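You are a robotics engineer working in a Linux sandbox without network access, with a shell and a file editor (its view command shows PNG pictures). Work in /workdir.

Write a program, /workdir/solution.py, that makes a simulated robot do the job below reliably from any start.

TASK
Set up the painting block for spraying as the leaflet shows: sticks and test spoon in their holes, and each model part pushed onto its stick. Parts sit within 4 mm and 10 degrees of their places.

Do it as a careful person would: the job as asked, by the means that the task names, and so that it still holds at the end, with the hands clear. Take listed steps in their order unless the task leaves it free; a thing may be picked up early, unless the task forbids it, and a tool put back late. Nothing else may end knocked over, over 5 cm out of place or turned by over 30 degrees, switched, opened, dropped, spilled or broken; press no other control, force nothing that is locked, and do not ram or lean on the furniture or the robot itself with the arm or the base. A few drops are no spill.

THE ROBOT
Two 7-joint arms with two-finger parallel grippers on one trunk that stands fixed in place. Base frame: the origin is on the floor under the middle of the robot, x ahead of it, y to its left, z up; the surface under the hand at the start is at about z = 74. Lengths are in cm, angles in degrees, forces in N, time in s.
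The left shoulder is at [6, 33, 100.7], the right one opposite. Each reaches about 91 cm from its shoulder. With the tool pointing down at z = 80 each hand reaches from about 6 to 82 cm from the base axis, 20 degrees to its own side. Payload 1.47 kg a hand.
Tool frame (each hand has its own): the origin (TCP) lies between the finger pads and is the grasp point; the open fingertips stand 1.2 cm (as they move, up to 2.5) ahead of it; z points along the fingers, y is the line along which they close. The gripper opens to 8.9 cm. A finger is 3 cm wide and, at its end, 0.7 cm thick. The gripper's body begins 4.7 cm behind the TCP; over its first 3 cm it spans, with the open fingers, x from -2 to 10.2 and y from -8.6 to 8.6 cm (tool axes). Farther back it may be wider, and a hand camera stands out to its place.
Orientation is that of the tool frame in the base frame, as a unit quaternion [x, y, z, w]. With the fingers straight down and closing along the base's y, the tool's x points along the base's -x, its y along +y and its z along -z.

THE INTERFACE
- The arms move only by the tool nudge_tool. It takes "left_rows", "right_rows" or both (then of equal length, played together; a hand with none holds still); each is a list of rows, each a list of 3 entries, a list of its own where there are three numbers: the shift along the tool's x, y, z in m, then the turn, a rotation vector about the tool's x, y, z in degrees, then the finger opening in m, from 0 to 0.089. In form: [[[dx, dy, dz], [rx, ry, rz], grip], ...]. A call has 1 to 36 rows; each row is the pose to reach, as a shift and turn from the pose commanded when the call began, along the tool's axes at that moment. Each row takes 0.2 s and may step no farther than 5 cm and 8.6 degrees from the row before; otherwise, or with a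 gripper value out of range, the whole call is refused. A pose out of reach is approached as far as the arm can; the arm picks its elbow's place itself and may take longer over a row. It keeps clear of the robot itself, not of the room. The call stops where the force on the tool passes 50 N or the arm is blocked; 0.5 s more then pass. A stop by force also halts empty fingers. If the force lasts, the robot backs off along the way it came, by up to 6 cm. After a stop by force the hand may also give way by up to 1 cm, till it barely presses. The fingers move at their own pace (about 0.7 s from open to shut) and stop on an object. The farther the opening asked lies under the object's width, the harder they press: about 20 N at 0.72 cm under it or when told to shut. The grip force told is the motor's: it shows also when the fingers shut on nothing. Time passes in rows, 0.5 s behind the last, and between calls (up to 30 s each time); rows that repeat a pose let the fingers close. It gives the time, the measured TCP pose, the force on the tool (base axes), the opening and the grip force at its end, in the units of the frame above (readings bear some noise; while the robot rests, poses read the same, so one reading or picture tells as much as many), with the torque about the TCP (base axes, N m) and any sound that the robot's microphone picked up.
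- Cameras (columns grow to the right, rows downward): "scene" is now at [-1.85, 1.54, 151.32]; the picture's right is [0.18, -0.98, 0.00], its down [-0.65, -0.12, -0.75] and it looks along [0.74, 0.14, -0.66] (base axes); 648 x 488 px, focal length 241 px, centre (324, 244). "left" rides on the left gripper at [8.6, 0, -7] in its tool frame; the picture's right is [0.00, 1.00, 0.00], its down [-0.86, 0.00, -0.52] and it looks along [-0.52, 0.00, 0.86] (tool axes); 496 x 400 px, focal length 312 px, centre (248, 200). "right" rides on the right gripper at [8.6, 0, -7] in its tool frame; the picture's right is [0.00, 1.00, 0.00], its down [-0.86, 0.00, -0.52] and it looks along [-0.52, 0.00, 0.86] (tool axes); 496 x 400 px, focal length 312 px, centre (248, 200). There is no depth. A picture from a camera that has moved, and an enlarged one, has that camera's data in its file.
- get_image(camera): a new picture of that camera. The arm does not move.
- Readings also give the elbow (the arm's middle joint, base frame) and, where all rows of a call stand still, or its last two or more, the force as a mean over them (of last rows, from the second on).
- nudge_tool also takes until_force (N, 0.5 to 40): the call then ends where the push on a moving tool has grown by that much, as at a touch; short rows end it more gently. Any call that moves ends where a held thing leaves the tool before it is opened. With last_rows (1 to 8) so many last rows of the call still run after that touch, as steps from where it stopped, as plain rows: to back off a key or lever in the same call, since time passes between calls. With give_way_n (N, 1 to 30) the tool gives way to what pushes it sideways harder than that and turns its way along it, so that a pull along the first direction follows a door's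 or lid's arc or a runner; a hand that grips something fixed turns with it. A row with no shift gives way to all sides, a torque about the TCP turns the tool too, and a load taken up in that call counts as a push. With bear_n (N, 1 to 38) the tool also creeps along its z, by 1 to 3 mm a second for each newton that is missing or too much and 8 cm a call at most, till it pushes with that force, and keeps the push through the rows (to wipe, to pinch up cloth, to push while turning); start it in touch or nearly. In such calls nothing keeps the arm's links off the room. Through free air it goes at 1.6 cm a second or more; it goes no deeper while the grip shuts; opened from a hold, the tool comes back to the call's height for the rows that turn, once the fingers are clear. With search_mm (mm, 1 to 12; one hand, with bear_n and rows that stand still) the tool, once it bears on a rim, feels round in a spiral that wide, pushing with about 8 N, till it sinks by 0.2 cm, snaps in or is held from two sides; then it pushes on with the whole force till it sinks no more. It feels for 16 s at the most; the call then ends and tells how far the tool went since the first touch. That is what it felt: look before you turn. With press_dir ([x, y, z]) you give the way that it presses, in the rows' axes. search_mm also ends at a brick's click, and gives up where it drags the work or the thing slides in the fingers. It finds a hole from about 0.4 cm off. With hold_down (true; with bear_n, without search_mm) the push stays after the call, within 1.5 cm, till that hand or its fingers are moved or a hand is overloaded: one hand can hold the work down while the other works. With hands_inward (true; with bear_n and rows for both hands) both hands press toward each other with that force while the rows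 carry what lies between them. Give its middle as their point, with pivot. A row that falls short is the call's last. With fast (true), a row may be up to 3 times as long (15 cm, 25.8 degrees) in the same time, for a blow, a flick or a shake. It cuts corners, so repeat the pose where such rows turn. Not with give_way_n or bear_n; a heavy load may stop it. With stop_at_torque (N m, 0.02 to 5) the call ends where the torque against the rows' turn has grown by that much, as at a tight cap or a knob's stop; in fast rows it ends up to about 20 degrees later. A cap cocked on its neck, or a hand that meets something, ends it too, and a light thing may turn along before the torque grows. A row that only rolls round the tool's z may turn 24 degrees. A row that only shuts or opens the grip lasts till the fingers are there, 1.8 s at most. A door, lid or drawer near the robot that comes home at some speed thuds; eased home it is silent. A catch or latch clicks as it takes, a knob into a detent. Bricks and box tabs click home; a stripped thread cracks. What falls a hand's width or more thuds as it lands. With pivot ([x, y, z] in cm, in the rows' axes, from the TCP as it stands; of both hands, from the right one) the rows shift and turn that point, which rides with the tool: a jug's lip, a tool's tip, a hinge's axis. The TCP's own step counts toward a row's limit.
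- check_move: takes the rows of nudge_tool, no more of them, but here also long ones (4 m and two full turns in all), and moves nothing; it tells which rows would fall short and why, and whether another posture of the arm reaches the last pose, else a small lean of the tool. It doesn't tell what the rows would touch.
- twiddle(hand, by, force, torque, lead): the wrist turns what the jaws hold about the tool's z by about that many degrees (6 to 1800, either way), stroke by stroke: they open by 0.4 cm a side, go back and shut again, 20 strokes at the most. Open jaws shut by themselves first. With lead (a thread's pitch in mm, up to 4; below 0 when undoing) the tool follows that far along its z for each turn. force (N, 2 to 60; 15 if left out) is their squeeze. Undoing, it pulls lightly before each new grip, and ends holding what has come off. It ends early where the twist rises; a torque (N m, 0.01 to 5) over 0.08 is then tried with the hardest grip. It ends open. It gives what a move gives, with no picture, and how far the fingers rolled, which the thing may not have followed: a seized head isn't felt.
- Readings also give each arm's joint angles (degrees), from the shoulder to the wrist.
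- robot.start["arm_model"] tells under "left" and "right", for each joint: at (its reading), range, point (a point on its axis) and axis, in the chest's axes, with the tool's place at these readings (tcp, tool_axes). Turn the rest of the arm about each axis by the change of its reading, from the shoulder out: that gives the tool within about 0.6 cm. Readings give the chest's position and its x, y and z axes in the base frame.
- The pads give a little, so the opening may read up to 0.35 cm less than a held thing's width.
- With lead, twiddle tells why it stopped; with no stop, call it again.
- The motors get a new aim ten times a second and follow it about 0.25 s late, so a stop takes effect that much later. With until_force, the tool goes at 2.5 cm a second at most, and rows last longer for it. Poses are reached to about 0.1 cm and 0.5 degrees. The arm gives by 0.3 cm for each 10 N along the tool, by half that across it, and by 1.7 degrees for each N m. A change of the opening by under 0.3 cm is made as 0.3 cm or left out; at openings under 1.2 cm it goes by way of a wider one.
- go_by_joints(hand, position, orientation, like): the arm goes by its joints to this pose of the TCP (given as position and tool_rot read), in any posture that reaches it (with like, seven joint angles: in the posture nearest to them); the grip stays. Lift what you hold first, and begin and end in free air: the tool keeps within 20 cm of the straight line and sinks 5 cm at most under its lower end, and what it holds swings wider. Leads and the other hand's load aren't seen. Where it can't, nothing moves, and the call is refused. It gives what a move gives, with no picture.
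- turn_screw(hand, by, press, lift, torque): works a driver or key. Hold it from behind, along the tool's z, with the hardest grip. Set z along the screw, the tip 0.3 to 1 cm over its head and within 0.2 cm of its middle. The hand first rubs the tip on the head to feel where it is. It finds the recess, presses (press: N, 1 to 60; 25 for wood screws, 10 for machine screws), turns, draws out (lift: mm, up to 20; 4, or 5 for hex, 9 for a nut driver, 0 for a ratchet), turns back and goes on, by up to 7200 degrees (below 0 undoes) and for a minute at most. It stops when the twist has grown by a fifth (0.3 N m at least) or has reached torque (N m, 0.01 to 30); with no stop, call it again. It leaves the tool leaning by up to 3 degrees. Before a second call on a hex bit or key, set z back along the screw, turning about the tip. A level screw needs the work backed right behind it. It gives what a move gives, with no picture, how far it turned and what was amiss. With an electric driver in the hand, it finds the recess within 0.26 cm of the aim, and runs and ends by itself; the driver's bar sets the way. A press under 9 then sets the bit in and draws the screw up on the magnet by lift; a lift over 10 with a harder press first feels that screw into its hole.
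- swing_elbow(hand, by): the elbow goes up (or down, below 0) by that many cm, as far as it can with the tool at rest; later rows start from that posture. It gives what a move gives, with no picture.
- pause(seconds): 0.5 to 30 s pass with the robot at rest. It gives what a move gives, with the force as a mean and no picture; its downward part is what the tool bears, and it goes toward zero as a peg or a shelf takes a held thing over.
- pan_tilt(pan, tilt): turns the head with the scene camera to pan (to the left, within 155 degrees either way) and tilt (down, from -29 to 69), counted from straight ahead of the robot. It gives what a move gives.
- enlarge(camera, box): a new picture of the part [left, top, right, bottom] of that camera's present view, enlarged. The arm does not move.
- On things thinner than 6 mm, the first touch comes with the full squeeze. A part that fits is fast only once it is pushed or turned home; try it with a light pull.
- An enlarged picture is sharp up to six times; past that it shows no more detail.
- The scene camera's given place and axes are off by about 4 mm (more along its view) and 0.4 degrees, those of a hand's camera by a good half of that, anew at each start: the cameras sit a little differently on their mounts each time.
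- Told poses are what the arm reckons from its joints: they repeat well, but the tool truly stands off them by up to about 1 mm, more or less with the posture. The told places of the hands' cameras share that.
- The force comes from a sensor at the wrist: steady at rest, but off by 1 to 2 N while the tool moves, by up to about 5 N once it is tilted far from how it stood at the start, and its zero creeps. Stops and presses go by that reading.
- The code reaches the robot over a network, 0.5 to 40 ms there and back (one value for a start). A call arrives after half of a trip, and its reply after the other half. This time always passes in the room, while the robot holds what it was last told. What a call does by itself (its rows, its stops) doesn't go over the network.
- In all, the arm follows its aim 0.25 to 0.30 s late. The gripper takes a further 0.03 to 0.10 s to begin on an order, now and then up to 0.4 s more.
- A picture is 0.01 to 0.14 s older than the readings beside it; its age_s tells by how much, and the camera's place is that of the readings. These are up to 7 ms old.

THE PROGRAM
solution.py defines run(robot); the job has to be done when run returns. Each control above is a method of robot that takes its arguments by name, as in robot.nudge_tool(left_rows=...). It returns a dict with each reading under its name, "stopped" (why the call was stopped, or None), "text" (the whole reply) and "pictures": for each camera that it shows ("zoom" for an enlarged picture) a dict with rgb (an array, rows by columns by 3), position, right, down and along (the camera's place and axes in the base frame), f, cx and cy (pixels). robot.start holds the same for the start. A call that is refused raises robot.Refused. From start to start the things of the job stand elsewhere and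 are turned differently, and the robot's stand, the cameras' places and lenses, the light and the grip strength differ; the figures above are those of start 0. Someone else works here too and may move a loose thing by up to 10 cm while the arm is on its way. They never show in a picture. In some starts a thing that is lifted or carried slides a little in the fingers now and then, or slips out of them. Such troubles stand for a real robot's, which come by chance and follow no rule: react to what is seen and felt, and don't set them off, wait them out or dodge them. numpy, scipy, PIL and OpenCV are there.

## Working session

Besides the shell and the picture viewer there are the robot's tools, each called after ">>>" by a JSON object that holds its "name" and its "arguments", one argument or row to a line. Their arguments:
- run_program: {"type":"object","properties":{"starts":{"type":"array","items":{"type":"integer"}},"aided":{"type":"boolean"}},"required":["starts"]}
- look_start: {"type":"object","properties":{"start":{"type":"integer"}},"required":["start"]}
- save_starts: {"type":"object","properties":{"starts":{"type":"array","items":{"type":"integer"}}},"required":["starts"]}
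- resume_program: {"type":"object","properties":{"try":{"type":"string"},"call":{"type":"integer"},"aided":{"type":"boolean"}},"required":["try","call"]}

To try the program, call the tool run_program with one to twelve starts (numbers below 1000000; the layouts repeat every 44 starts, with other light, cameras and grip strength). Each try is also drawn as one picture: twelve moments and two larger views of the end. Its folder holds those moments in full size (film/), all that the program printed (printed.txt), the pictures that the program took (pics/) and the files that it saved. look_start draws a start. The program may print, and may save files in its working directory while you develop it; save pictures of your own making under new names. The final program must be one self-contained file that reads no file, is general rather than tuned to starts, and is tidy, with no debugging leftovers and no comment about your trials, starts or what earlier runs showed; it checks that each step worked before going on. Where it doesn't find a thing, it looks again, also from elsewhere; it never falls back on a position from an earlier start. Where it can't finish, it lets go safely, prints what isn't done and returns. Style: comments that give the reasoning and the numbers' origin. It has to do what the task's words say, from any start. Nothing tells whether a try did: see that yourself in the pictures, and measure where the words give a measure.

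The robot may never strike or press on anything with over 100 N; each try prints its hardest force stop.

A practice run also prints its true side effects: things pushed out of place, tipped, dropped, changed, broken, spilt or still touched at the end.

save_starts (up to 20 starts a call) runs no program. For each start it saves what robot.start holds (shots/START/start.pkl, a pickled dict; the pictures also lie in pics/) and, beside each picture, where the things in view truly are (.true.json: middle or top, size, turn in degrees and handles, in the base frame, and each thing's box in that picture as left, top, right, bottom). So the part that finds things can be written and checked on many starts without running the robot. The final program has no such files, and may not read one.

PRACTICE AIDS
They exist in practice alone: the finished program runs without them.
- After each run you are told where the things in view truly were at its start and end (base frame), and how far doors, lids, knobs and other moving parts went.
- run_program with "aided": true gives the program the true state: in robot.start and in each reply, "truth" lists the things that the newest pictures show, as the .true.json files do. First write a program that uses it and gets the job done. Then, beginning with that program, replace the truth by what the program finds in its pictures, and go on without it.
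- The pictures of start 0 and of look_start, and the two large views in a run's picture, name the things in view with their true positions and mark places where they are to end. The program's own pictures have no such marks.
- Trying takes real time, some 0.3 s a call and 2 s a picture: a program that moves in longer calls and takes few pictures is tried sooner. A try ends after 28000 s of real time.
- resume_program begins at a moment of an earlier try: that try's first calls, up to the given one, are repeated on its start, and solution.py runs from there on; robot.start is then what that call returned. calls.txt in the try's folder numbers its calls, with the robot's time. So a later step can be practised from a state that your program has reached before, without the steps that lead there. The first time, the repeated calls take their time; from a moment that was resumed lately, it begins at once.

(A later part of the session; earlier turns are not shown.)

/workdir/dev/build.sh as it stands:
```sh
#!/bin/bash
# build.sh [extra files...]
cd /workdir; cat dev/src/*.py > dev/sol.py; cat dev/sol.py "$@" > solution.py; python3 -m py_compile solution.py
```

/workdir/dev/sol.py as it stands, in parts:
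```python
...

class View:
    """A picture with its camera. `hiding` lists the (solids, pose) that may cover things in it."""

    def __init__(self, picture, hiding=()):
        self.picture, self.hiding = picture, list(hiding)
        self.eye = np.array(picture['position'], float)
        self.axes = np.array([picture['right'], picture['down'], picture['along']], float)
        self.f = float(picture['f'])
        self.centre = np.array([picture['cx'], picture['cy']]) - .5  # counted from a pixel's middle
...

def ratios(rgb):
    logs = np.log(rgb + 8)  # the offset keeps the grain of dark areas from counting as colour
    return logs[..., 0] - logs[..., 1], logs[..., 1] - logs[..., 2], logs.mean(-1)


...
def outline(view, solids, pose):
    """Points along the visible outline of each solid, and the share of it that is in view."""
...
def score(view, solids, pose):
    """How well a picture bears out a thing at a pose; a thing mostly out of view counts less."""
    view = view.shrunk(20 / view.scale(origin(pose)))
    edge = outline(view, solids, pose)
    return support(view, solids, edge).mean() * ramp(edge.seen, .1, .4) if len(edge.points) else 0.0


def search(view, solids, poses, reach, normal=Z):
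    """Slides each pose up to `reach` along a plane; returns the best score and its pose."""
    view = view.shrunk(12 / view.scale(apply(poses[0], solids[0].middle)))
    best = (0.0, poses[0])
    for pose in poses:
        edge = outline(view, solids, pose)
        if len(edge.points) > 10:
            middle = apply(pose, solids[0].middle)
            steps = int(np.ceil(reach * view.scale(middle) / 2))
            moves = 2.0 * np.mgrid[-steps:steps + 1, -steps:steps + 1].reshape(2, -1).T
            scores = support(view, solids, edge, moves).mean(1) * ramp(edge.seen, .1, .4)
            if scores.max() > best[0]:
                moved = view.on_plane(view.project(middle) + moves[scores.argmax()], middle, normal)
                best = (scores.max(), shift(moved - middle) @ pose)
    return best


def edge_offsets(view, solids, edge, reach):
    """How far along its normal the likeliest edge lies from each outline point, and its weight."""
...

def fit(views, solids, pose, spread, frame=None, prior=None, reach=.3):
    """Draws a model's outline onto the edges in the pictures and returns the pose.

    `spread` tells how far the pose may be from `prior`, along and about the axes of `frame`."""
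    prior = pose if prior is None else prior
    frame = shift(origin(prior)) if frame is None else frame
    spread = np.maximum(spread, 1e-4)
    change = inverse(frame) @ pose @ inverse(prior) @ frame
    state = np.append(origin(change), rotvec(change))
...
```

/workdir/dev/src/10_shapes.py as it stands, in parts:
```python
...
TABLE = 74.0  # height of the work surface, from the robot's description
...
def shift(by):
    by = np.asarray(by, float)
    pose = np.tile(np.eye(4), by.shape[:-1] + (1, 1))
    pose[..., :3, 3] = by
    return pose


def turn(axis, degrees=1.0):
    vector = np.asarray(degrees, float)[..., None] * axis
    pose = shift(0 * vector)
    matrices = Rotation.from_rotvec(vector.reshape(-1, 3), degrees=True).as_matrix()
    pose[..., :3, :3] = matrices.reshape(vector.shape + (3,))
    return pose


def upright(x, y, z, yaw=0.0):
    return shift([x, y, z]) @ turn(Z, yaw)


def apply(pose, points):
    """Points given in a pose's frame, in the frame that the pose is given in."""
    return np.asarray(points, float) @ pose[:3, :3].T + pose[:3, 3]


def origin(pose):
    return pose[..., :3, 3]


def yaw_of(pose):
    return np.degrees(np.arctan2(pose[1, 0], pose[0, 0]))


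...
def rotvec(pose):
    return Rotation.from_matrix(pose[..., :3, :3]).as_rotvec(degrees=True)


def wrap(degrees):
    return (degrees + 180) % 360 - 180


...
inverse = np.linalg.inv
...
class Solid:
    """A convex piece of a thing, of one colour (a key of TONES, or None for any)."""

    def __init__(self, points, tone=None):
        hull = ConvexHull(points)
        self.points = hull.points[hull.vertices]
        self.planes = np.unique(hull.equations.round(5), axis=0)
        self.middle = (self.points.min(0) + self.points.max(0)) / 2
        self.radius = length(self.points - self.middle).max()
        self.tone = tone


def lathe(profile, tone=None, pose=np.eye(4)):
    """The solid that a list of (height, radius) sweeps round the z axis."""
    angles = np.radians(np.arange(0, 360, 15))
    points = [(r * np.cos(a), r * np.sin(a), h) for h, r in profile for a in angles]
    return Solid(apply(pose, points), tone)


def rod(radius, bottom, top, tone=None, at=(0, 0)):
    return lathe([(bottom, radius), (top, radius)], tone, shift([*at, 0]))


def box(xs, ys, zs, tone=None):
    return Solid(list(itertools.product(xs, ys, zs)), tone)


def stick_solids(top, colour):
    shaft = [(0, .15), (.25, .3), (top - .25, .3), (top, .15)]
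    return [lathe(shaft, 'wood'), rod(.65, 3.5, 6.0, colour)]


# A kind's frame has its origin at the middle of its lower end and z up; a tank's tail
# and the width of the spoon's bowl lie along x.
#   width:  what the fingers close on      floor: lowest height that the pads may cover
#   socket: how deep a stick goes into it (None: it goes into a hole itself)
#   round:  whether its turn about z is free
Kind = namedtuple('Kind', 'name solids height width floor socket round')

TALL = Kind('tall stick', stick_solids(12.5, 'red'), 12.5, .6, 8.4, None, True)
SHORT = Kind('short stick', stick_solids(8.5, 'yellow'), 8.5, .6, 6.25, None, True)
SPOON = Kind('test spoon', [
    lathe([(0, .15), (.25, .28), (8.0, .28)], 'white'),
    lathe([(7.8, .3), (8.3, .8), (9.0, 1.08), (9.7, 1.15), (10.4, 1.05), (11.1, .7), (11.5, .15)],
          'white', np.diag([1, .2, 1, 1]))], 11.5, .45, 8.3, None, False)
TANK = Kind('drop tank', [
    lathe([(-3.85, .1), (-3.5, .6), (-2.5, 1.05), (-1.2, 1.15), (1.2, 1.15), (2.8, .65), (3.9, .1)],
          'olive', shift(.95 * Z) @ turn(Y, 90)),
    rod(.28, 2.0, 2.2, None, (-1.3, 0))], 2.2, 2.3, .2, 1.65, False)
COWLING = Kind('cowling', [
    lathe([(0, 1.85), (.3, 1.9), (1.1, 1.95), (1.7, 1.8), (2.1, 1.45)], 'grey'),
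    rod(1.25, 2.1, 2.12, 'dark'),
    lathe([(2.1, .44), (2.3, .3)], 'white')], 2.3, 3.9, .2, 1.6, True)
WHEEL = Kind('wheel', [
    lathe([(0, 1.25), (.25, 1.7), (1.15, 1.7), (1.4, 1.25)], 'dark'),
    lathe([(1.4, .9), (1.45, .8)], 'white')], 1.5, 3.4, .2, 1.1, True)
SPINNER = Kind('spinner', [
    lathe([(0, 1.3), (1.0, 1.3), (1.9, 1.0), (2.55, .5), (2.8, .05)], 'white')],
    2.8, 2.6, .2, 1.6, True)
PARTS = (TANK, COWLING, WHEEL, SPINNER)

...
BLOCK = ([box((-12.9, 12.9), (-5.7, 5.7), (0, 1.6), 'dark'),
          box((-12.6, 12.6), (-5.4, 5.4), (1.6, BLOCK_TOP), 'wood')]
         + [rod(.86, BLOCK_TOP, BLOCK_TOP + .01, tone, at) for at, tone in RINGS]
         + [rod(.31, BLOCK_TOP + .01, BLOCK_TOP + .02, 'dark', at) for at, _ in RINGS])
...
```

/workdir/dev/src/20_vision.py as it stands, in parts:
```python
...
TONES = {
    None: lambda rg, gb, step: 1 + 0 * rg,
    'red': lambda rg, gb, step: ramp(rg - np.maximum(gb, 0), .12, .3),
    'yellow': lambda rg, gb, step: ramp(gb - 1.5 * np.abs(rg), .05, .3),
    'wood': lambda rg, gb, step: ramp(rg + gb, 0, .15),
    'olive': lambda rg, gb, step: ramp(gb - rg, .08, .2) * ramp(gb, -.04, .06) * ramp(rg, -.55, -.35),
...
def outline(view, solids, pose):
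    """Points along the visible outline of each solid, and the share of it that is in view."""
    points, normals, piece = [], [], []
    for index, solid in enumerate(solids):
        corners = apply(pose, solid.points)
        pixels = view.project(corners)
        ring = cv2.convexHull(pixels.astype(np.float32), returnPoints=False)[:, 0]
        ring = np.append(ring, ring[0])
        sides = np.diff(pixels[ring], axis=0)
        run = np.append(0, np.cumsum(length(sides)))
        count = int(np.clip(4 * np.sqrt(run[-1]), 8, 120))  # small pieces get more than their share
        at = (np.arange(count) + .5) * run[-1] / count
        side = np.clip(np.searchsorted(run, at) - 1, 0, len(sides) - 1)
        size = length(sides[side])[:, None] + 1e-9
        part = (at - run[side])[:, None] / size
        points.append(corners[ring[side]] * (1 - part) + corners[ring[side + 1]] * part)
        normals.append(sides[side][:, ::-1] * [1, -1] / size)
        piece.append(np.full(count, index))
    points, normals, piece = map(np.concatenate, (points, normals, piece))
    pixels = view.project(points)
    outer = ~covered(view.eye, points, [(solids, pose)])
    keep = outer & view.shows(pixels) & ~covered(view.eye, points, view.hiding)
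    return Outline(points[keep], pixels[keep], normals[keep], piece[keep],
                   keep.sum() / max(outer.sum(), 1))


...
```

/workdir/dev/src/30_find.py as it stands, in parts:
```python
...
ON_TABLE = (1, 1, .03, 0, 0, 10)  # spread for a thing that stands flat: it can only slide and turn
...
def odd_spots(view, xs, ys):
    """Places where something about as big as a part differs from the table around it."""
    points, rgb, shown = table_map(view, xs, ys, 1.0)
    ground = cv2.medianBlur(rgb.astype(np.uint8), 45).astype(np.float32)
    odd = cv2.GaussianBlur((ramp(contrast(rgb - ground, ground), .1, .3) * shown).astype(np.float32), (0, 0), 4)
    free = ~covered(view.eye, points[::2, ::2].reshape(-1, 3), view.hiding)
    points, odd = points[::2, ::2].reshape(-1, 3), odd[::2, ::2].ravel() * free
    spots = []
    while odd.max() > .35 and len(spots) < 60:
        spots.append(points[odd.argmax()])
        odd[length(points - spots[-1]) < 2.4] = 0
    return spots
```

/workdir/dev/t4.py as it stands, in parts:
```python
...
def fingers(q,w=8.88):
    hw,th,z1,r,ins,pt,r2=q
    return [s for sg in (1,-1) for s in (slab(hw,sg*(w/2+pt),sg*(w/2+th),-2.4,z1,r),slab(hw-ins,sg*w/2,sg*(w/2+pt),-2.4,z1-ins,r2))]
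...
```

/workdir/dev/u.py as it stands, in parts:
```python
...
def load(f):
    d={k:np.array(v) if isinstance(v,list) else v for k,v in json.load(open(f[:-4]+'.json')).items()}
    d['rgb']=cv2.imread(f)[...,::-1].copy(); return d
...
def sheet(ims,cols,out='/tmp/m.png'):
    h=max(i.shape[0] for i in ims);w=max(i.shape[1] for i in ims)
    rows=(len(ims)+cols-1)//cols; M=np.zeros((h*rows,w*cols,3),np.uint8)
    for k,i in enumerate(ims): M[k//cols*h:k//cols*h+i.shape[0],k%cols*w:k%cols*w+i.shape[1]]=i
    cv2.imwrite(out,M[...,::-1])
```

```bash
cd /workdir/dev; python3 - <<'EOF'
p='src/10_shapes.py'; s=open(p).read()
s=s.replace('''def upright(x, y, z, yaw=0.0):''','''def motion(values):
    """The pose for a shift and a rotation vector, given as six numbers."""
    return shift(values[:3]) @ turn(values[3:6])


def upright(x, y, z, yaw=0.0):''')
a=s.index("# A kind's frame"); b=s.index("PARTS = ")
s=s[:a]+'''# A kind's frame has its origin at the middle of its lower end and z up; a tank's tail
# and the width of the spoon's bowl lie along x.
#   width:  what the fingers close on          hold:  the height at which they do
#   floor:  the lowest height they may cover   round: whether its turn about z is free
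#   socket: how deep a stick goes into it (None: it goes into a hole itself)
Kind = namedtuple('Kind', 'name solids height width hold floor round socket')

TALL = Kind('tall stick', stick_solids(12.5, 'red'), 12.5, .6, 8.9, 8.4, True, None)
SHORT = Kind('short stick', stick_solids(8.5, 'yellow'), 8.5, .6, 6.75, 6.25, True, None)
SPOON = Kind('test spoon', [
    lathe([(0, .15), (.25, .28), (8.0, .28)], 'grey'),
    lathe([(7.8, .3), (8.3, .8), (9.0, 1.08), (9.7, 1.15), (10.4, 1.05), (11.1, .7), (11.5, .15)],
          'grey', np.diag([1, .2, 1, 1]))], 11.5, .45, 8.8, 8.3, False, None)
TANK = Kind('drop tank', [
    lathe([(-3.85, .1), (-3.5, .6), (-2.5, 1.05), (-1.2, 1.15), (1.2, 1.15), (2.8, .65), (3.9, .1)],
          'olive', shift(.95 * Z) @ turn(Y, 90)),
    rod(.28, 2.0, 2.2, None, (-1.3, 0))], 2.2, 2.3, .95, .2, False, 1.65)
COWLING = Kind('cowling', [
    lathe([(0, 1.85), (.3, 1.9), (1.1, 1.95), (1.7, 1.8), (2.1, 1.45)], 'grey'),
    rod(1.25, 2.1, 2.12, 'dark'),
    lathe([(2.1, .44), (2.3, .3)], 'white')], 2.3, 3.9, .9, .2, True, 1.6)
WHEEL = Kind('wheel', [
    lathe([(0, 1.25), (.25, 1.7), (1.15, 1.7), (1.4, 1.25)], 'dark'),
    lathe([(1.4, .9), (1.45, .8)], 'white')], 1.5, 3.4, .7, .2, True, 1.1)
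SPINNER = Kind('spinner', [
    lathe([(0, 1.3), (1.0, 1.3), (1.9, 1.0), (2.55, .5), (2.8, .05)], 'white')],
    2.8, 2.6, .7, .2, True, 1.6)
'''+s[b:]
s+='''

# The hand, in the tool frame. Its camera's place is that of the robot's description.
WIDE = 8.88
HAND_CAMERA = np.array([[0, -.8557, -.5175, 8.6], [1, 0, 0, 0], [0, -.5175, .8557, -7], [0, 0, 0, 1]])
DOWN = np.diag([-1.0, 1, -1, 1])
PAD_HALF, PAD_CORNER, PAD_THICK, TIP = 1.6, .4, .7, 2.5


def fingertip(opening):
    """How far the fingertips stand ahead of the TCP: they swing back as they open."""
    return np.interp(opening, (2.5, 5, WIDE), (TIP, 2.4, 1.2))


def finger_boxes(opening):
    """(xs, ys, zs) of the pad, its backing, the knuckle and the links of both fingers."""
    tip, half = fingertip(opening), opening / 2
    pieces = [(PAD_HALF, (half, half + PAD_THICK), (tip - 3.75, tip)),
              (.85, (half + PAD_THICK, half + 1.2), (tip - 3.75, tip - 1)),
              (1.4, (half + .3, half + 1.7), (tip - 5.4, tip - 3.6)),
              (.8, (half + .3, half + 3.4), (tip - 6.0, tip - 4.8)),
              (.8, (half + .3, min(half + 5, 8.6)), (-8, tip - 6.0))]
    return [((-x, x), sorted(side * y for y in ys), zs) for x, ys, zs in pieces for side in (1, -1)]


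BODY_BOXES = [((-2, 2.7), (-5.1, 5.1), (-8, -4.7)), ((-3.5, 3.7), (-5.1, 5.1), (-15, -8)),
              ((-5.5, -3), (-1.7, 1.7), (-11.6, -8)), ((3.5, 8), (-1.2, 1.2), (-12, -8.5)),
              ((7.3, 10.8), (-1.3, 1.3), (-9.6, -6.3))]


def open_fingertips():
    """The exact ends of the wide open fingers: a plate with round corners and a smaller rubber pad."""
    layers = ((0, .12, .27), (.2, 0, .37), (.69, 0, .37))  # depth, inset, corner radius
    return [Solid([(end * (1.58 - inset - r + r * np.cos(a)), side * (WIDE / 2 + depth), z)
                   for depth, inset, r in layers for end in (1, -1) for a in np.radians([0, 30, 60, 90])
                   for z in (-2.4, 1.2 - inset - r + r * np.sin(a))], 'dark') for side in (1, -1)]
'''
open(p,'w').write(s)

p='src/20_vision.py'; s=open(p).read()
a=s.index("class View:"); b=s.index("def ratios")
s=s[:a]+'''class Camera:
    """A pinhole camera. `hiding` lists the (solids, pose) that may cover things from it."""

    def __init__(self, pose, f, centre, size, hiding=()):
        self.pose, self.f, self.hiding = pose, f, list(hiding)
        self.centre, self.size = np.asarray(centre, float), np.asarray(size)
        self.eye, self.axes = origin(pose), pose[:3, :3].T

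    def project(self, points):
        local = (points - self.eye) @ self.axes.T
        return self.centre + self.f * local[..., :2] / np.maximum(local[..., 2:], .5)

    def scale(self, point):
        """Pixels per cm at a point."""
        return self.f / max((point - self.eye) @ self.axes[2], .5)

    def on_plane(self, pixels, point, normal=Z):
        rays = (pixels - self.centre) / self.f @ self.axes[:2] + self.axes[2]
        return self.eye + rays * ((point - self.eye) @ normal / (rays @ normal))[..., None]

    def shows(self, pixels):
        return np.all((pixels >= 3) & (pixels <= self.size - 3), axis=-1)


class View(Camera):
    """A picture with the camera that took it."""

    def __init__(self, raw, pose, f, centre, hiding=()):
        super().__init__(pose, f, centre, raw.shape[1::-1], hiding)
        self.raw = raw
        self.rgb = cv2.GaussianBlur(raw.astype(np.float32), (0, 0), .7)

    @classmethod
    def of(cls, picture, mount=np.eye(4)):
        """`mount` leads from the camera's told pose to its true one."""
        pose = shift(picture['position'])
        pose[:3, :3] = np.transpose([picture['right'], picture['down'], picture['along']])
        return cls(np.ascontiguousarray(picture['rgb']), pose @ mount, picture['f'],
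                   (picture['cx'], picture['cy']))

    def shrunk(self, factor):
        if factor > .8:
            return self
        raw = cv2.resize(self.raw, None, fx=factor, fy=factor, interpolation=cv2.INTER_AREA)
        return View(raw, self.pose, self.f * factor, self.centre * factor, self.hiding)

    def sample(self, pixels):
        """The colours at a 2-d array of places in the picture (a pixel's middle is at +0.5)."""
        return cv2.remap(self.rgb, (pixels - .5).astype(np.float32), None, cv2.INTER_LINEAR,
                         borderMode=cv2.BORDER_REPLICATE)


'''+s[b:]
a=s.index("def fit(")
s=s[:a]+'''def adjust(scenes, state, spread, reach):
    """Draws outlines onto the edges within `reach` of them by changing a vector of unknowns.

    A scene is (view, solids, function from the unknowns to the solids' pose); `spread` tells
    how far from zero each unknown is expected to be."""
    spread = np.maximum(spread, 1e-4)
    for narrowing in (1, 1, .6, .4, .25, .2):
        matrix, pull = np.diag(spread ** -2.0), -state / spread ** 2
        for view, solids, posed in scenes:
            pose = posed(state)
            edge = outline(view, solids, pose)
            if len(edge.points) < 10:
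                continue
            scale = view.scale(edge.points.mean(0))
            window = max(reach * narrowing * scale, 1.5)
            offsets, weight = edge_offsets(view, solids, edge, window)
            # An edge is good to half a pixel and a model to 0.2 mm, but neighbouring points
            # share their errors, so about five of them count as one.
            weight /= 5 * (.5 ** 2 + (.02 * scale) ** 2) * (1 + (2.5 * offsets / window) ** 2)
            own = apply(inverse(pose), edge.points)
            slopes = np.array([((view.project(apply(posed(state + step), own)) - edge.pixels)
                                * edge.normals).sum(1) / .01 for step in .01 * np.eye(len(state))])
            matrix += (slopes * weight) @ slopes.T
            pull += (slopes * weight) @ offsets
        state = state + np.linalg.solve(matrix, pull)
    return state


def fit(views, solids, pose, spread, frame=None, prior=None, reach=.3):
    """Refines a pose. `spread` is how far it may be from `prior`, along and about `frame`'s axes."""
    prior = pose if prior is None else prior
    frame = shift(origin(prior)) if frame is None else frame
    rest = inverse(frame) @ prior
    change = inverse(frame) @ pose @ inverse(rest)

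    def posed(state):
        return frame @ motion(state) @ rest

    scenes = [(view, solids, posed) for view in views]
    return posed(adjust(scenes, np.append(origin(change), rotvec(change)), spread, reach))
'''
open(p,'w').write(s)

p='src/30_find.py'; s=open(p).read()
s=s.replace("len(spots) < 60","len(spots) < 90")
s+='''

def find_mount(shots, block):
    """The true pose of a hand camera within its told one, and the block's pose.

    `shots` are (view, tool pose) with the open fingertips and the block in sight. The fingertips
    give the camera's place to a few tenths of a mm, the block from several sides its turn."""
    tips = open_fingertips()
    roots = [box((-3, 3), (-7, 7), (-4, -1.5)), box((1, 3), (-7, 7), (-4, -.2))]  # not modelled exactly
    scenes, guesses = [], []
    for view, tool in shots:
        near = View(view.raw, view.pose, view.f, view.centre, [(roots, tool)])
        depths = [shift(view.axes[2] * depth) @ tool for depth in np.arange(-1.1, 1.2, .1)]
        _, found = search(near, tips, depths, .8, view.axes[2], 30)
        guesses.append(view.axes @ (origin(found) - origin(tool)))
        scenes.append((near, tips, lambda state, view=view, tool=tool: as_told(view, state) @ tool))
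    state = np.append(np.median(guesses, 0), np.zeros(9))
    first = as_told(shots[0][0], state)
    block = inverse(first) @ refind(shots[0][0], BLOCK, first @ block, 3)[1]
    for view, _ in shots:
        scenes.append((view, BLOCK, lambda state, view=view: as_told(view, state) @ block @ motion(state[6:])))
    state = adjust(scenes, state, (.3, .3, .5, .25, .25, .25, 1, 1, .1, 0, 0, 2), .25)
    return inverse(motion(state)), block @ motion(state[6:])


def as_told(view, state):
    """How the room seems moved to a camera that is off its told pose by the first six unknowns."""
    return view.pose @ motion(state) @ inverse(view.pose)


def refind(view, solids, pose, reach):
    """The score and pose of a thing that stands flat within `reach` of where it was."""
    _, pose = search(view, solids, [pose], reach)
    pose = fit([view], solids, pose, ON_TABLE)
    return score(view, solids, pose), pose
'''
open(p,'w').write(s)
p='src/20_vision.py'; s=open(p).read()
s=s.replace('''def search(view, solids, poses, reach, normal=Z):
    """Slides each pose up to `reach` along a plane; returns the best score and its pose."""
    view = view.shrunk(12 /''','''def search(view, solids, poses, reach, normal=Z, detail=12):
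    """Slides each pose up to `reach` along a plane, in a picture of `detail` pixels per cm;
    returns the best score and its pose."""
    view = view.shrunk(detail /''')
open(p,'w').write(s)
EOF
./build.sh; cat > tu.py <<'EOF'
from sol import *
from u import load, sheet
import pickle,time,sys,glob
def draw(view,items,im=None,k=1,col=(0,255,0)):
    if im is None: im=cv2.resize(view.raw,None,fx=k,fy=k,interpolation=cv2.INTER_CUBIC)
    for solids,pose in items:
        for p in outline(view,solids,pose).pixels: im[int(p[1]*k),int(p[0]*k)]=col
    return im
KN={'primed drop tank':TANK,'round cowling':COWLING,'model wheel':WHEEL,'model spinner':SPINNER,'tall painting stick':TALL,'short painting stick':SHORT}
EOF
cat > t5.py <<'EOF'
from tu import *
ims=[]
for s in (0,1,3,6,7,10,11,13):
    d=f'../runs/011_start{s}/'; tr=pickle.load(open(d+'truth.pkl','rb')); tb=[x for x in tr if 'block' in x['name']][0]
    shots=[]
    for n in ('017_left','014_left','012_left'):
        v=View.of(load(d+f'pics/{n}.png')); T=v.pose@inverse(HAND_CAMERA); v.hiding=[([box(*b) for b in finger_boxes(WIDE)],T)]; shots.append((v,T))
    B=upright(*tb['centre'][:2],TABLE,tb['yaw']); t=time.time()
    M,P=find_mount(shots,shift([1.5,-1,0])@B)
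    print(s,origin(M),rotvec(M),'block err',origin(P)-origin(B),'%.2f'%wrap(yaw_of(P)-yaw_of(B)),'%.1f'%(time.time()-t))
    v=View.of(load(d+f'pics/014_left.png'),M); ims.append(draw(v,[(BLOCK,P),(open_fingertips(),shots[1][1])],k=2))
sheet(ims[:4],2)
EOF
python3 t5.py
```

```text
0 [0.01 0.   0.97] [ 0.02 -0.12  0.07] block err [-0.04 -0.23  0.03] 0.31 1.0
1 [ 0.02 -0.07  0.56] [-0.78 -0.82  0.51] block err [-0.38  0.08 -0.01] -0.65 0.6
3 [-0.01  0.01  0.95] [ 0.16  0.32 -0.04] block err [ 0.15 -0.1   0.04] -0.28 0.5
6 [-0.04  0.04  0.53] [0.21 0.36 0.19] block err [ 0.22 -0.19 -0.08] -0.28 0.6
7 [ 0.02 -0.04  0.35] [-0.07 -0.07 -0.12] block err [-0.12 -0.19 -0.02] 0.06 0.5
10 [-0.02 -0.01  0.19] [ 0.01 -0.   -0.18] block err [-0.19  0.08 -0.05] 0.04 0.8
11 [0.01 0.   0.74] [ 0.18 -0.32 -0.06] block err [-0.4   0.04  0.  ] 0.18 0.7
13 [-0.01 -0.07  0.26] [-0.67 -0.12  0.18] block err [-0.35 -0.02 -0.02] 0.19 0.5
```

View /tmp/m.png

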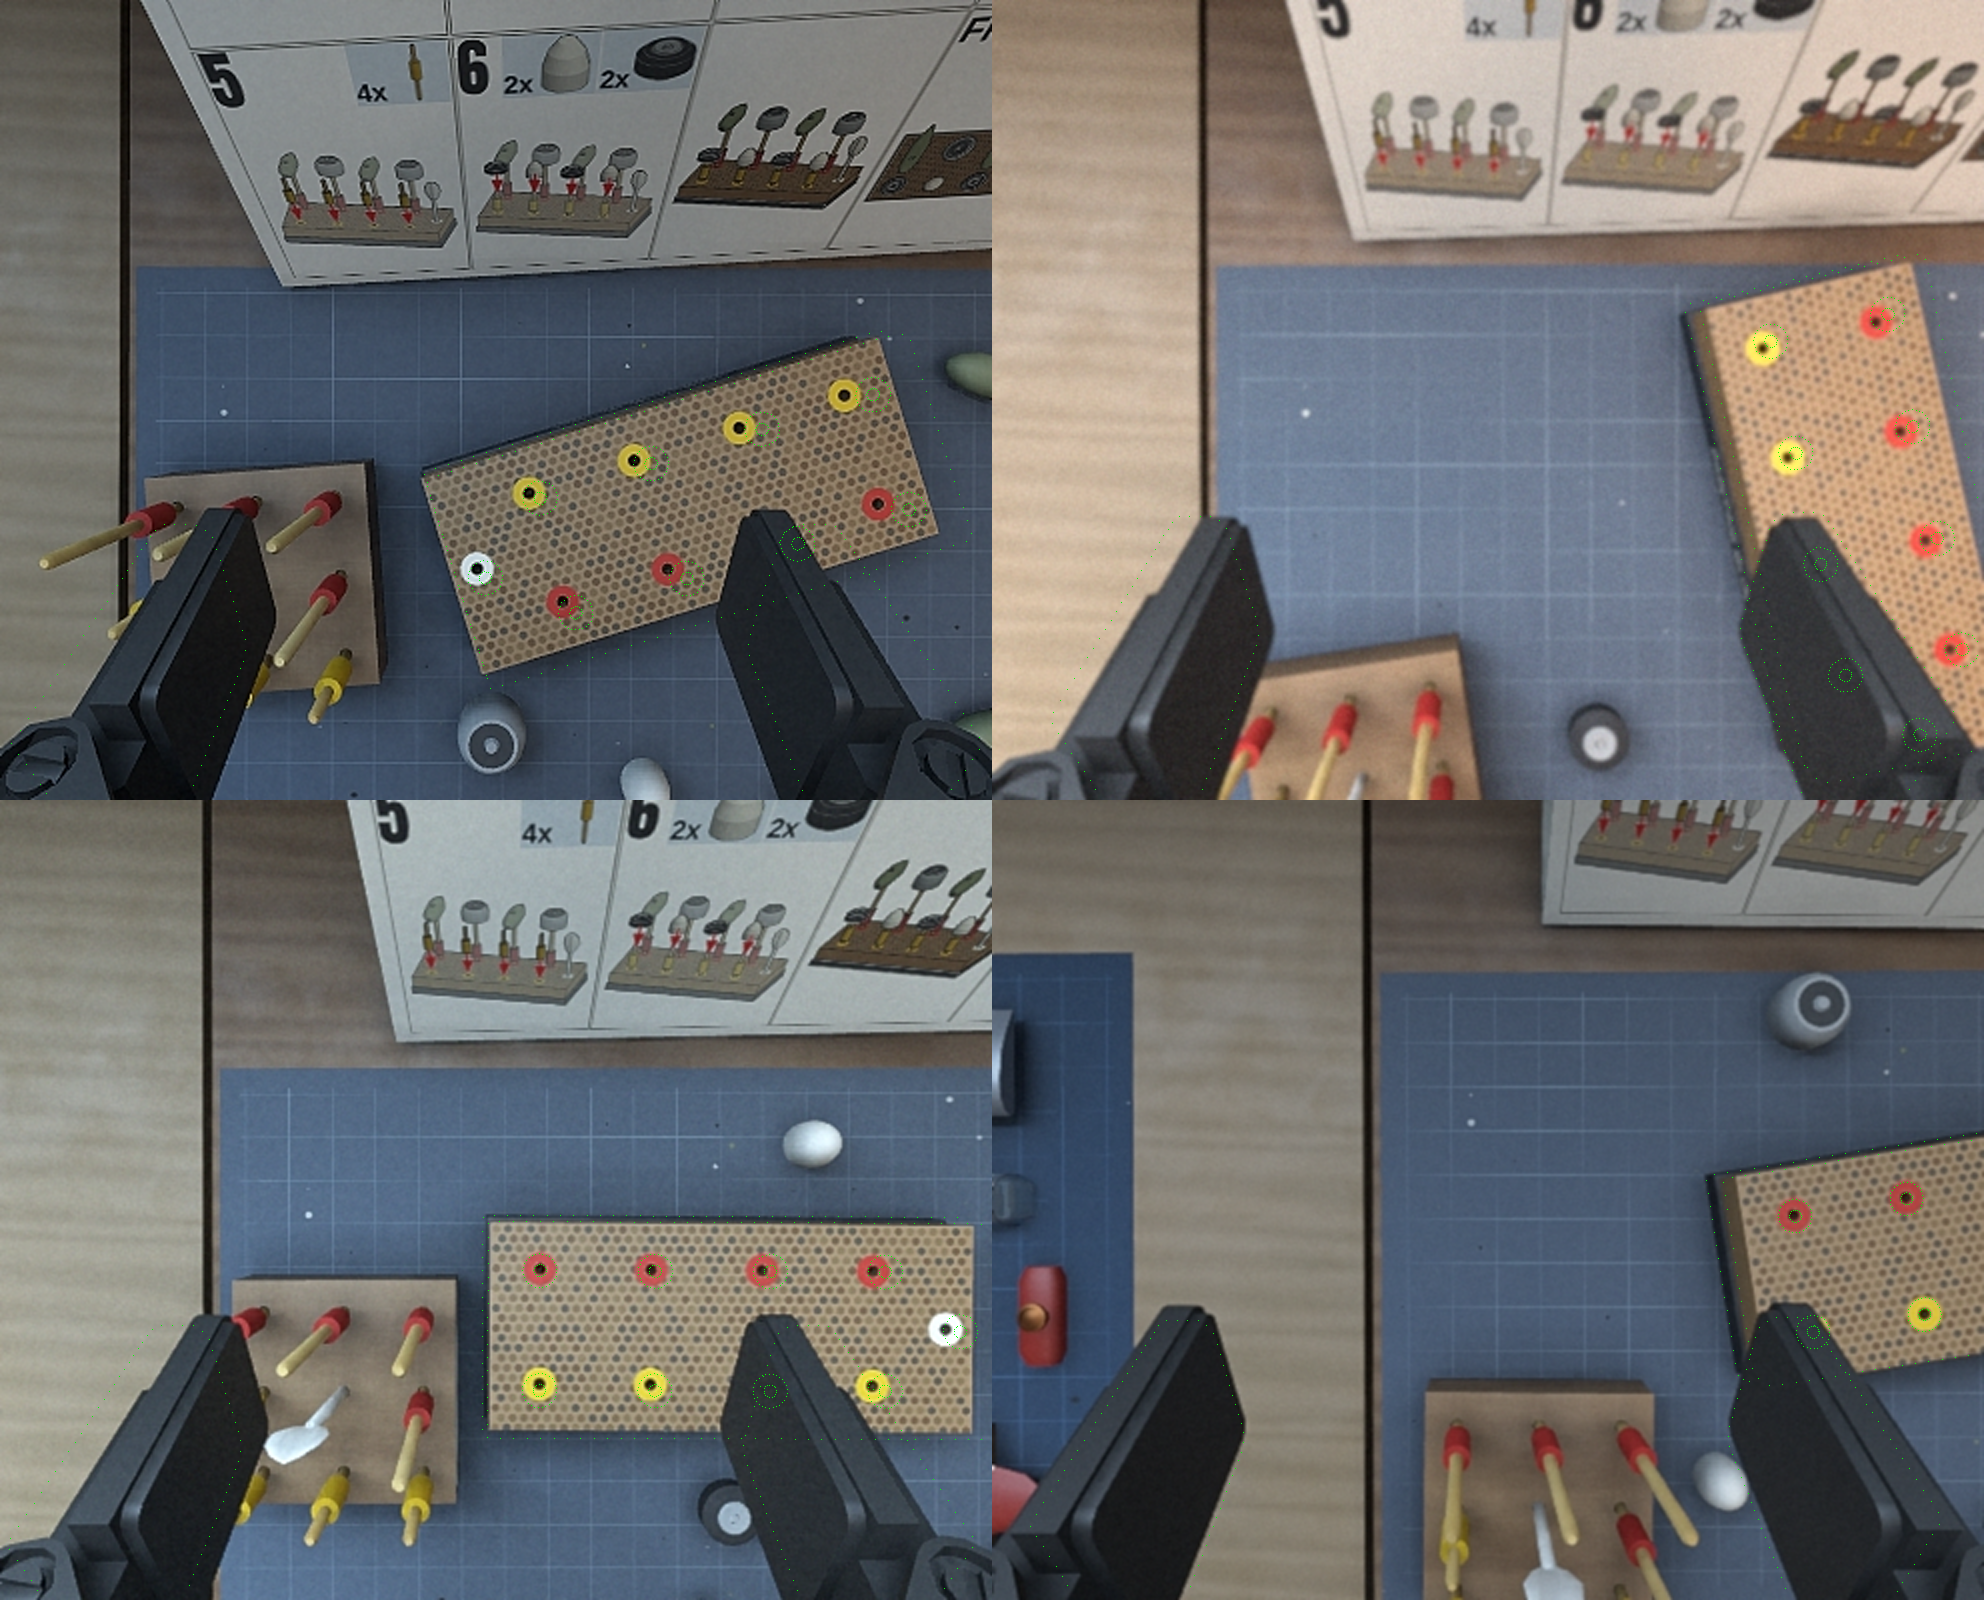

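```bash
cd /workdir/dev; python3 - <<'EOF'
p='src/10_shapes.py'; s=open(p).read()
s=s.replace('''    """A convex piece of a thing, of one colour (a key of TONES, or None for any)."""''','''    """A convex piece of a thing. Its tone is a key of TONES, or 'mask' if it only hides others."""''')
a=s.index("def open_fingertips")
s=s[:a]+'''def open_fingertips():
    """The exact ends of the wide open fingers: a plate with round corners under a smaller rubber
    pad. Masks cover where they join the rest of the hand."""
    layers = ((0, .12, .27), (.2, 0, .37), (.69, 0, .37))  # depth, inset, corner radius
    solids = []
    for side in (1, -1):
        points = [(end * (1.58 - inset - r + r * np.cos(a)), side * (WIDE / 2 + depth), z)
                  for depth, inset, r in layers for end in (1, -1) for a in np.radians([0, 30, 60, 90])
                  for z in (-2.4, 1.2 - inset - r + r * np.sin(a))]
        solids += [Solid(points, 'dark'),
                   box((-1.7, 1.7), (4.4 * side, 5.3 * side), (-2.6, -1.6), 'mask'),
                   box((-1.7, 1.7), (4.6 * side, 5.3 * side), (-2.6, -.3), 'mask')]
    return solids
'''
open(p,'w').write(s)
p='src/20_vision.py'; s=open(p).read()
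s=s.replace('''    for index, solid in enumerate(solids):
        corners''','''    for index, solid in enumerate(solids):
        if solid.tone == 'mask':
            continue
        corners''')
open(p,'w').write(s)
p='src/30_find.py'; s=open(p).read()
s=s.replace('''    roots = [box((-3, 3), (-7, 7), (-4, -1.5)), box((1, 3), (-7, 7), (-4, -.2))]  # not modelled exactly
''','').replace("View(view.raw, view.pose, view.f, view.centre, [(roots, tool)])","View(view.raw, view.pose, view.f, view.centre)")
open(p,'w').write(s)
EOF
./build.sh; python3 t5.py
```

```text
0 [-0.05 -0.08 -0.6 ] [-0.23  0.1  -0.26] block err [-0.13  0.11 -0.12] 0.54 1.6
1 [-0.35 -0.1   0.08] [-0.15  0.01  0.1 ] block err [-0.16 -0.05 -0.08] -0.22 1.5
3 [ 0.06 -0.13 -0.25] [-0.24 -0.07  0.18] block err [-0.07 -0.04 -0.05] -0.67 1.3
6 [-0.05  0.28  0.51] [0.27 0.37 0.15] block err [ 0.01 -0.18 -0.05] -0.23 1.5
7 [-0.17 -0.05  0.34] [-0.06 -0.07 -0.11] block err [-0.1  -0.01 -0.02] 0.05 1.4
10 [ 0.   -0.08  0.28] [ 0.01  0.08 -0.17] block err [-0.12  0.01 -0.11] 0.04 1.5
11 [ 0.13  0.   -0.05] [-0.02 -0.04 -0.14] block err [-0.2  -0.04 -0.13] -0.04 1.4
13 [-0.13  0.03  0.14] [0.12 0.13 0.07] block err [-0.02 -0.09 -0.06] 0.23 1.4
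```

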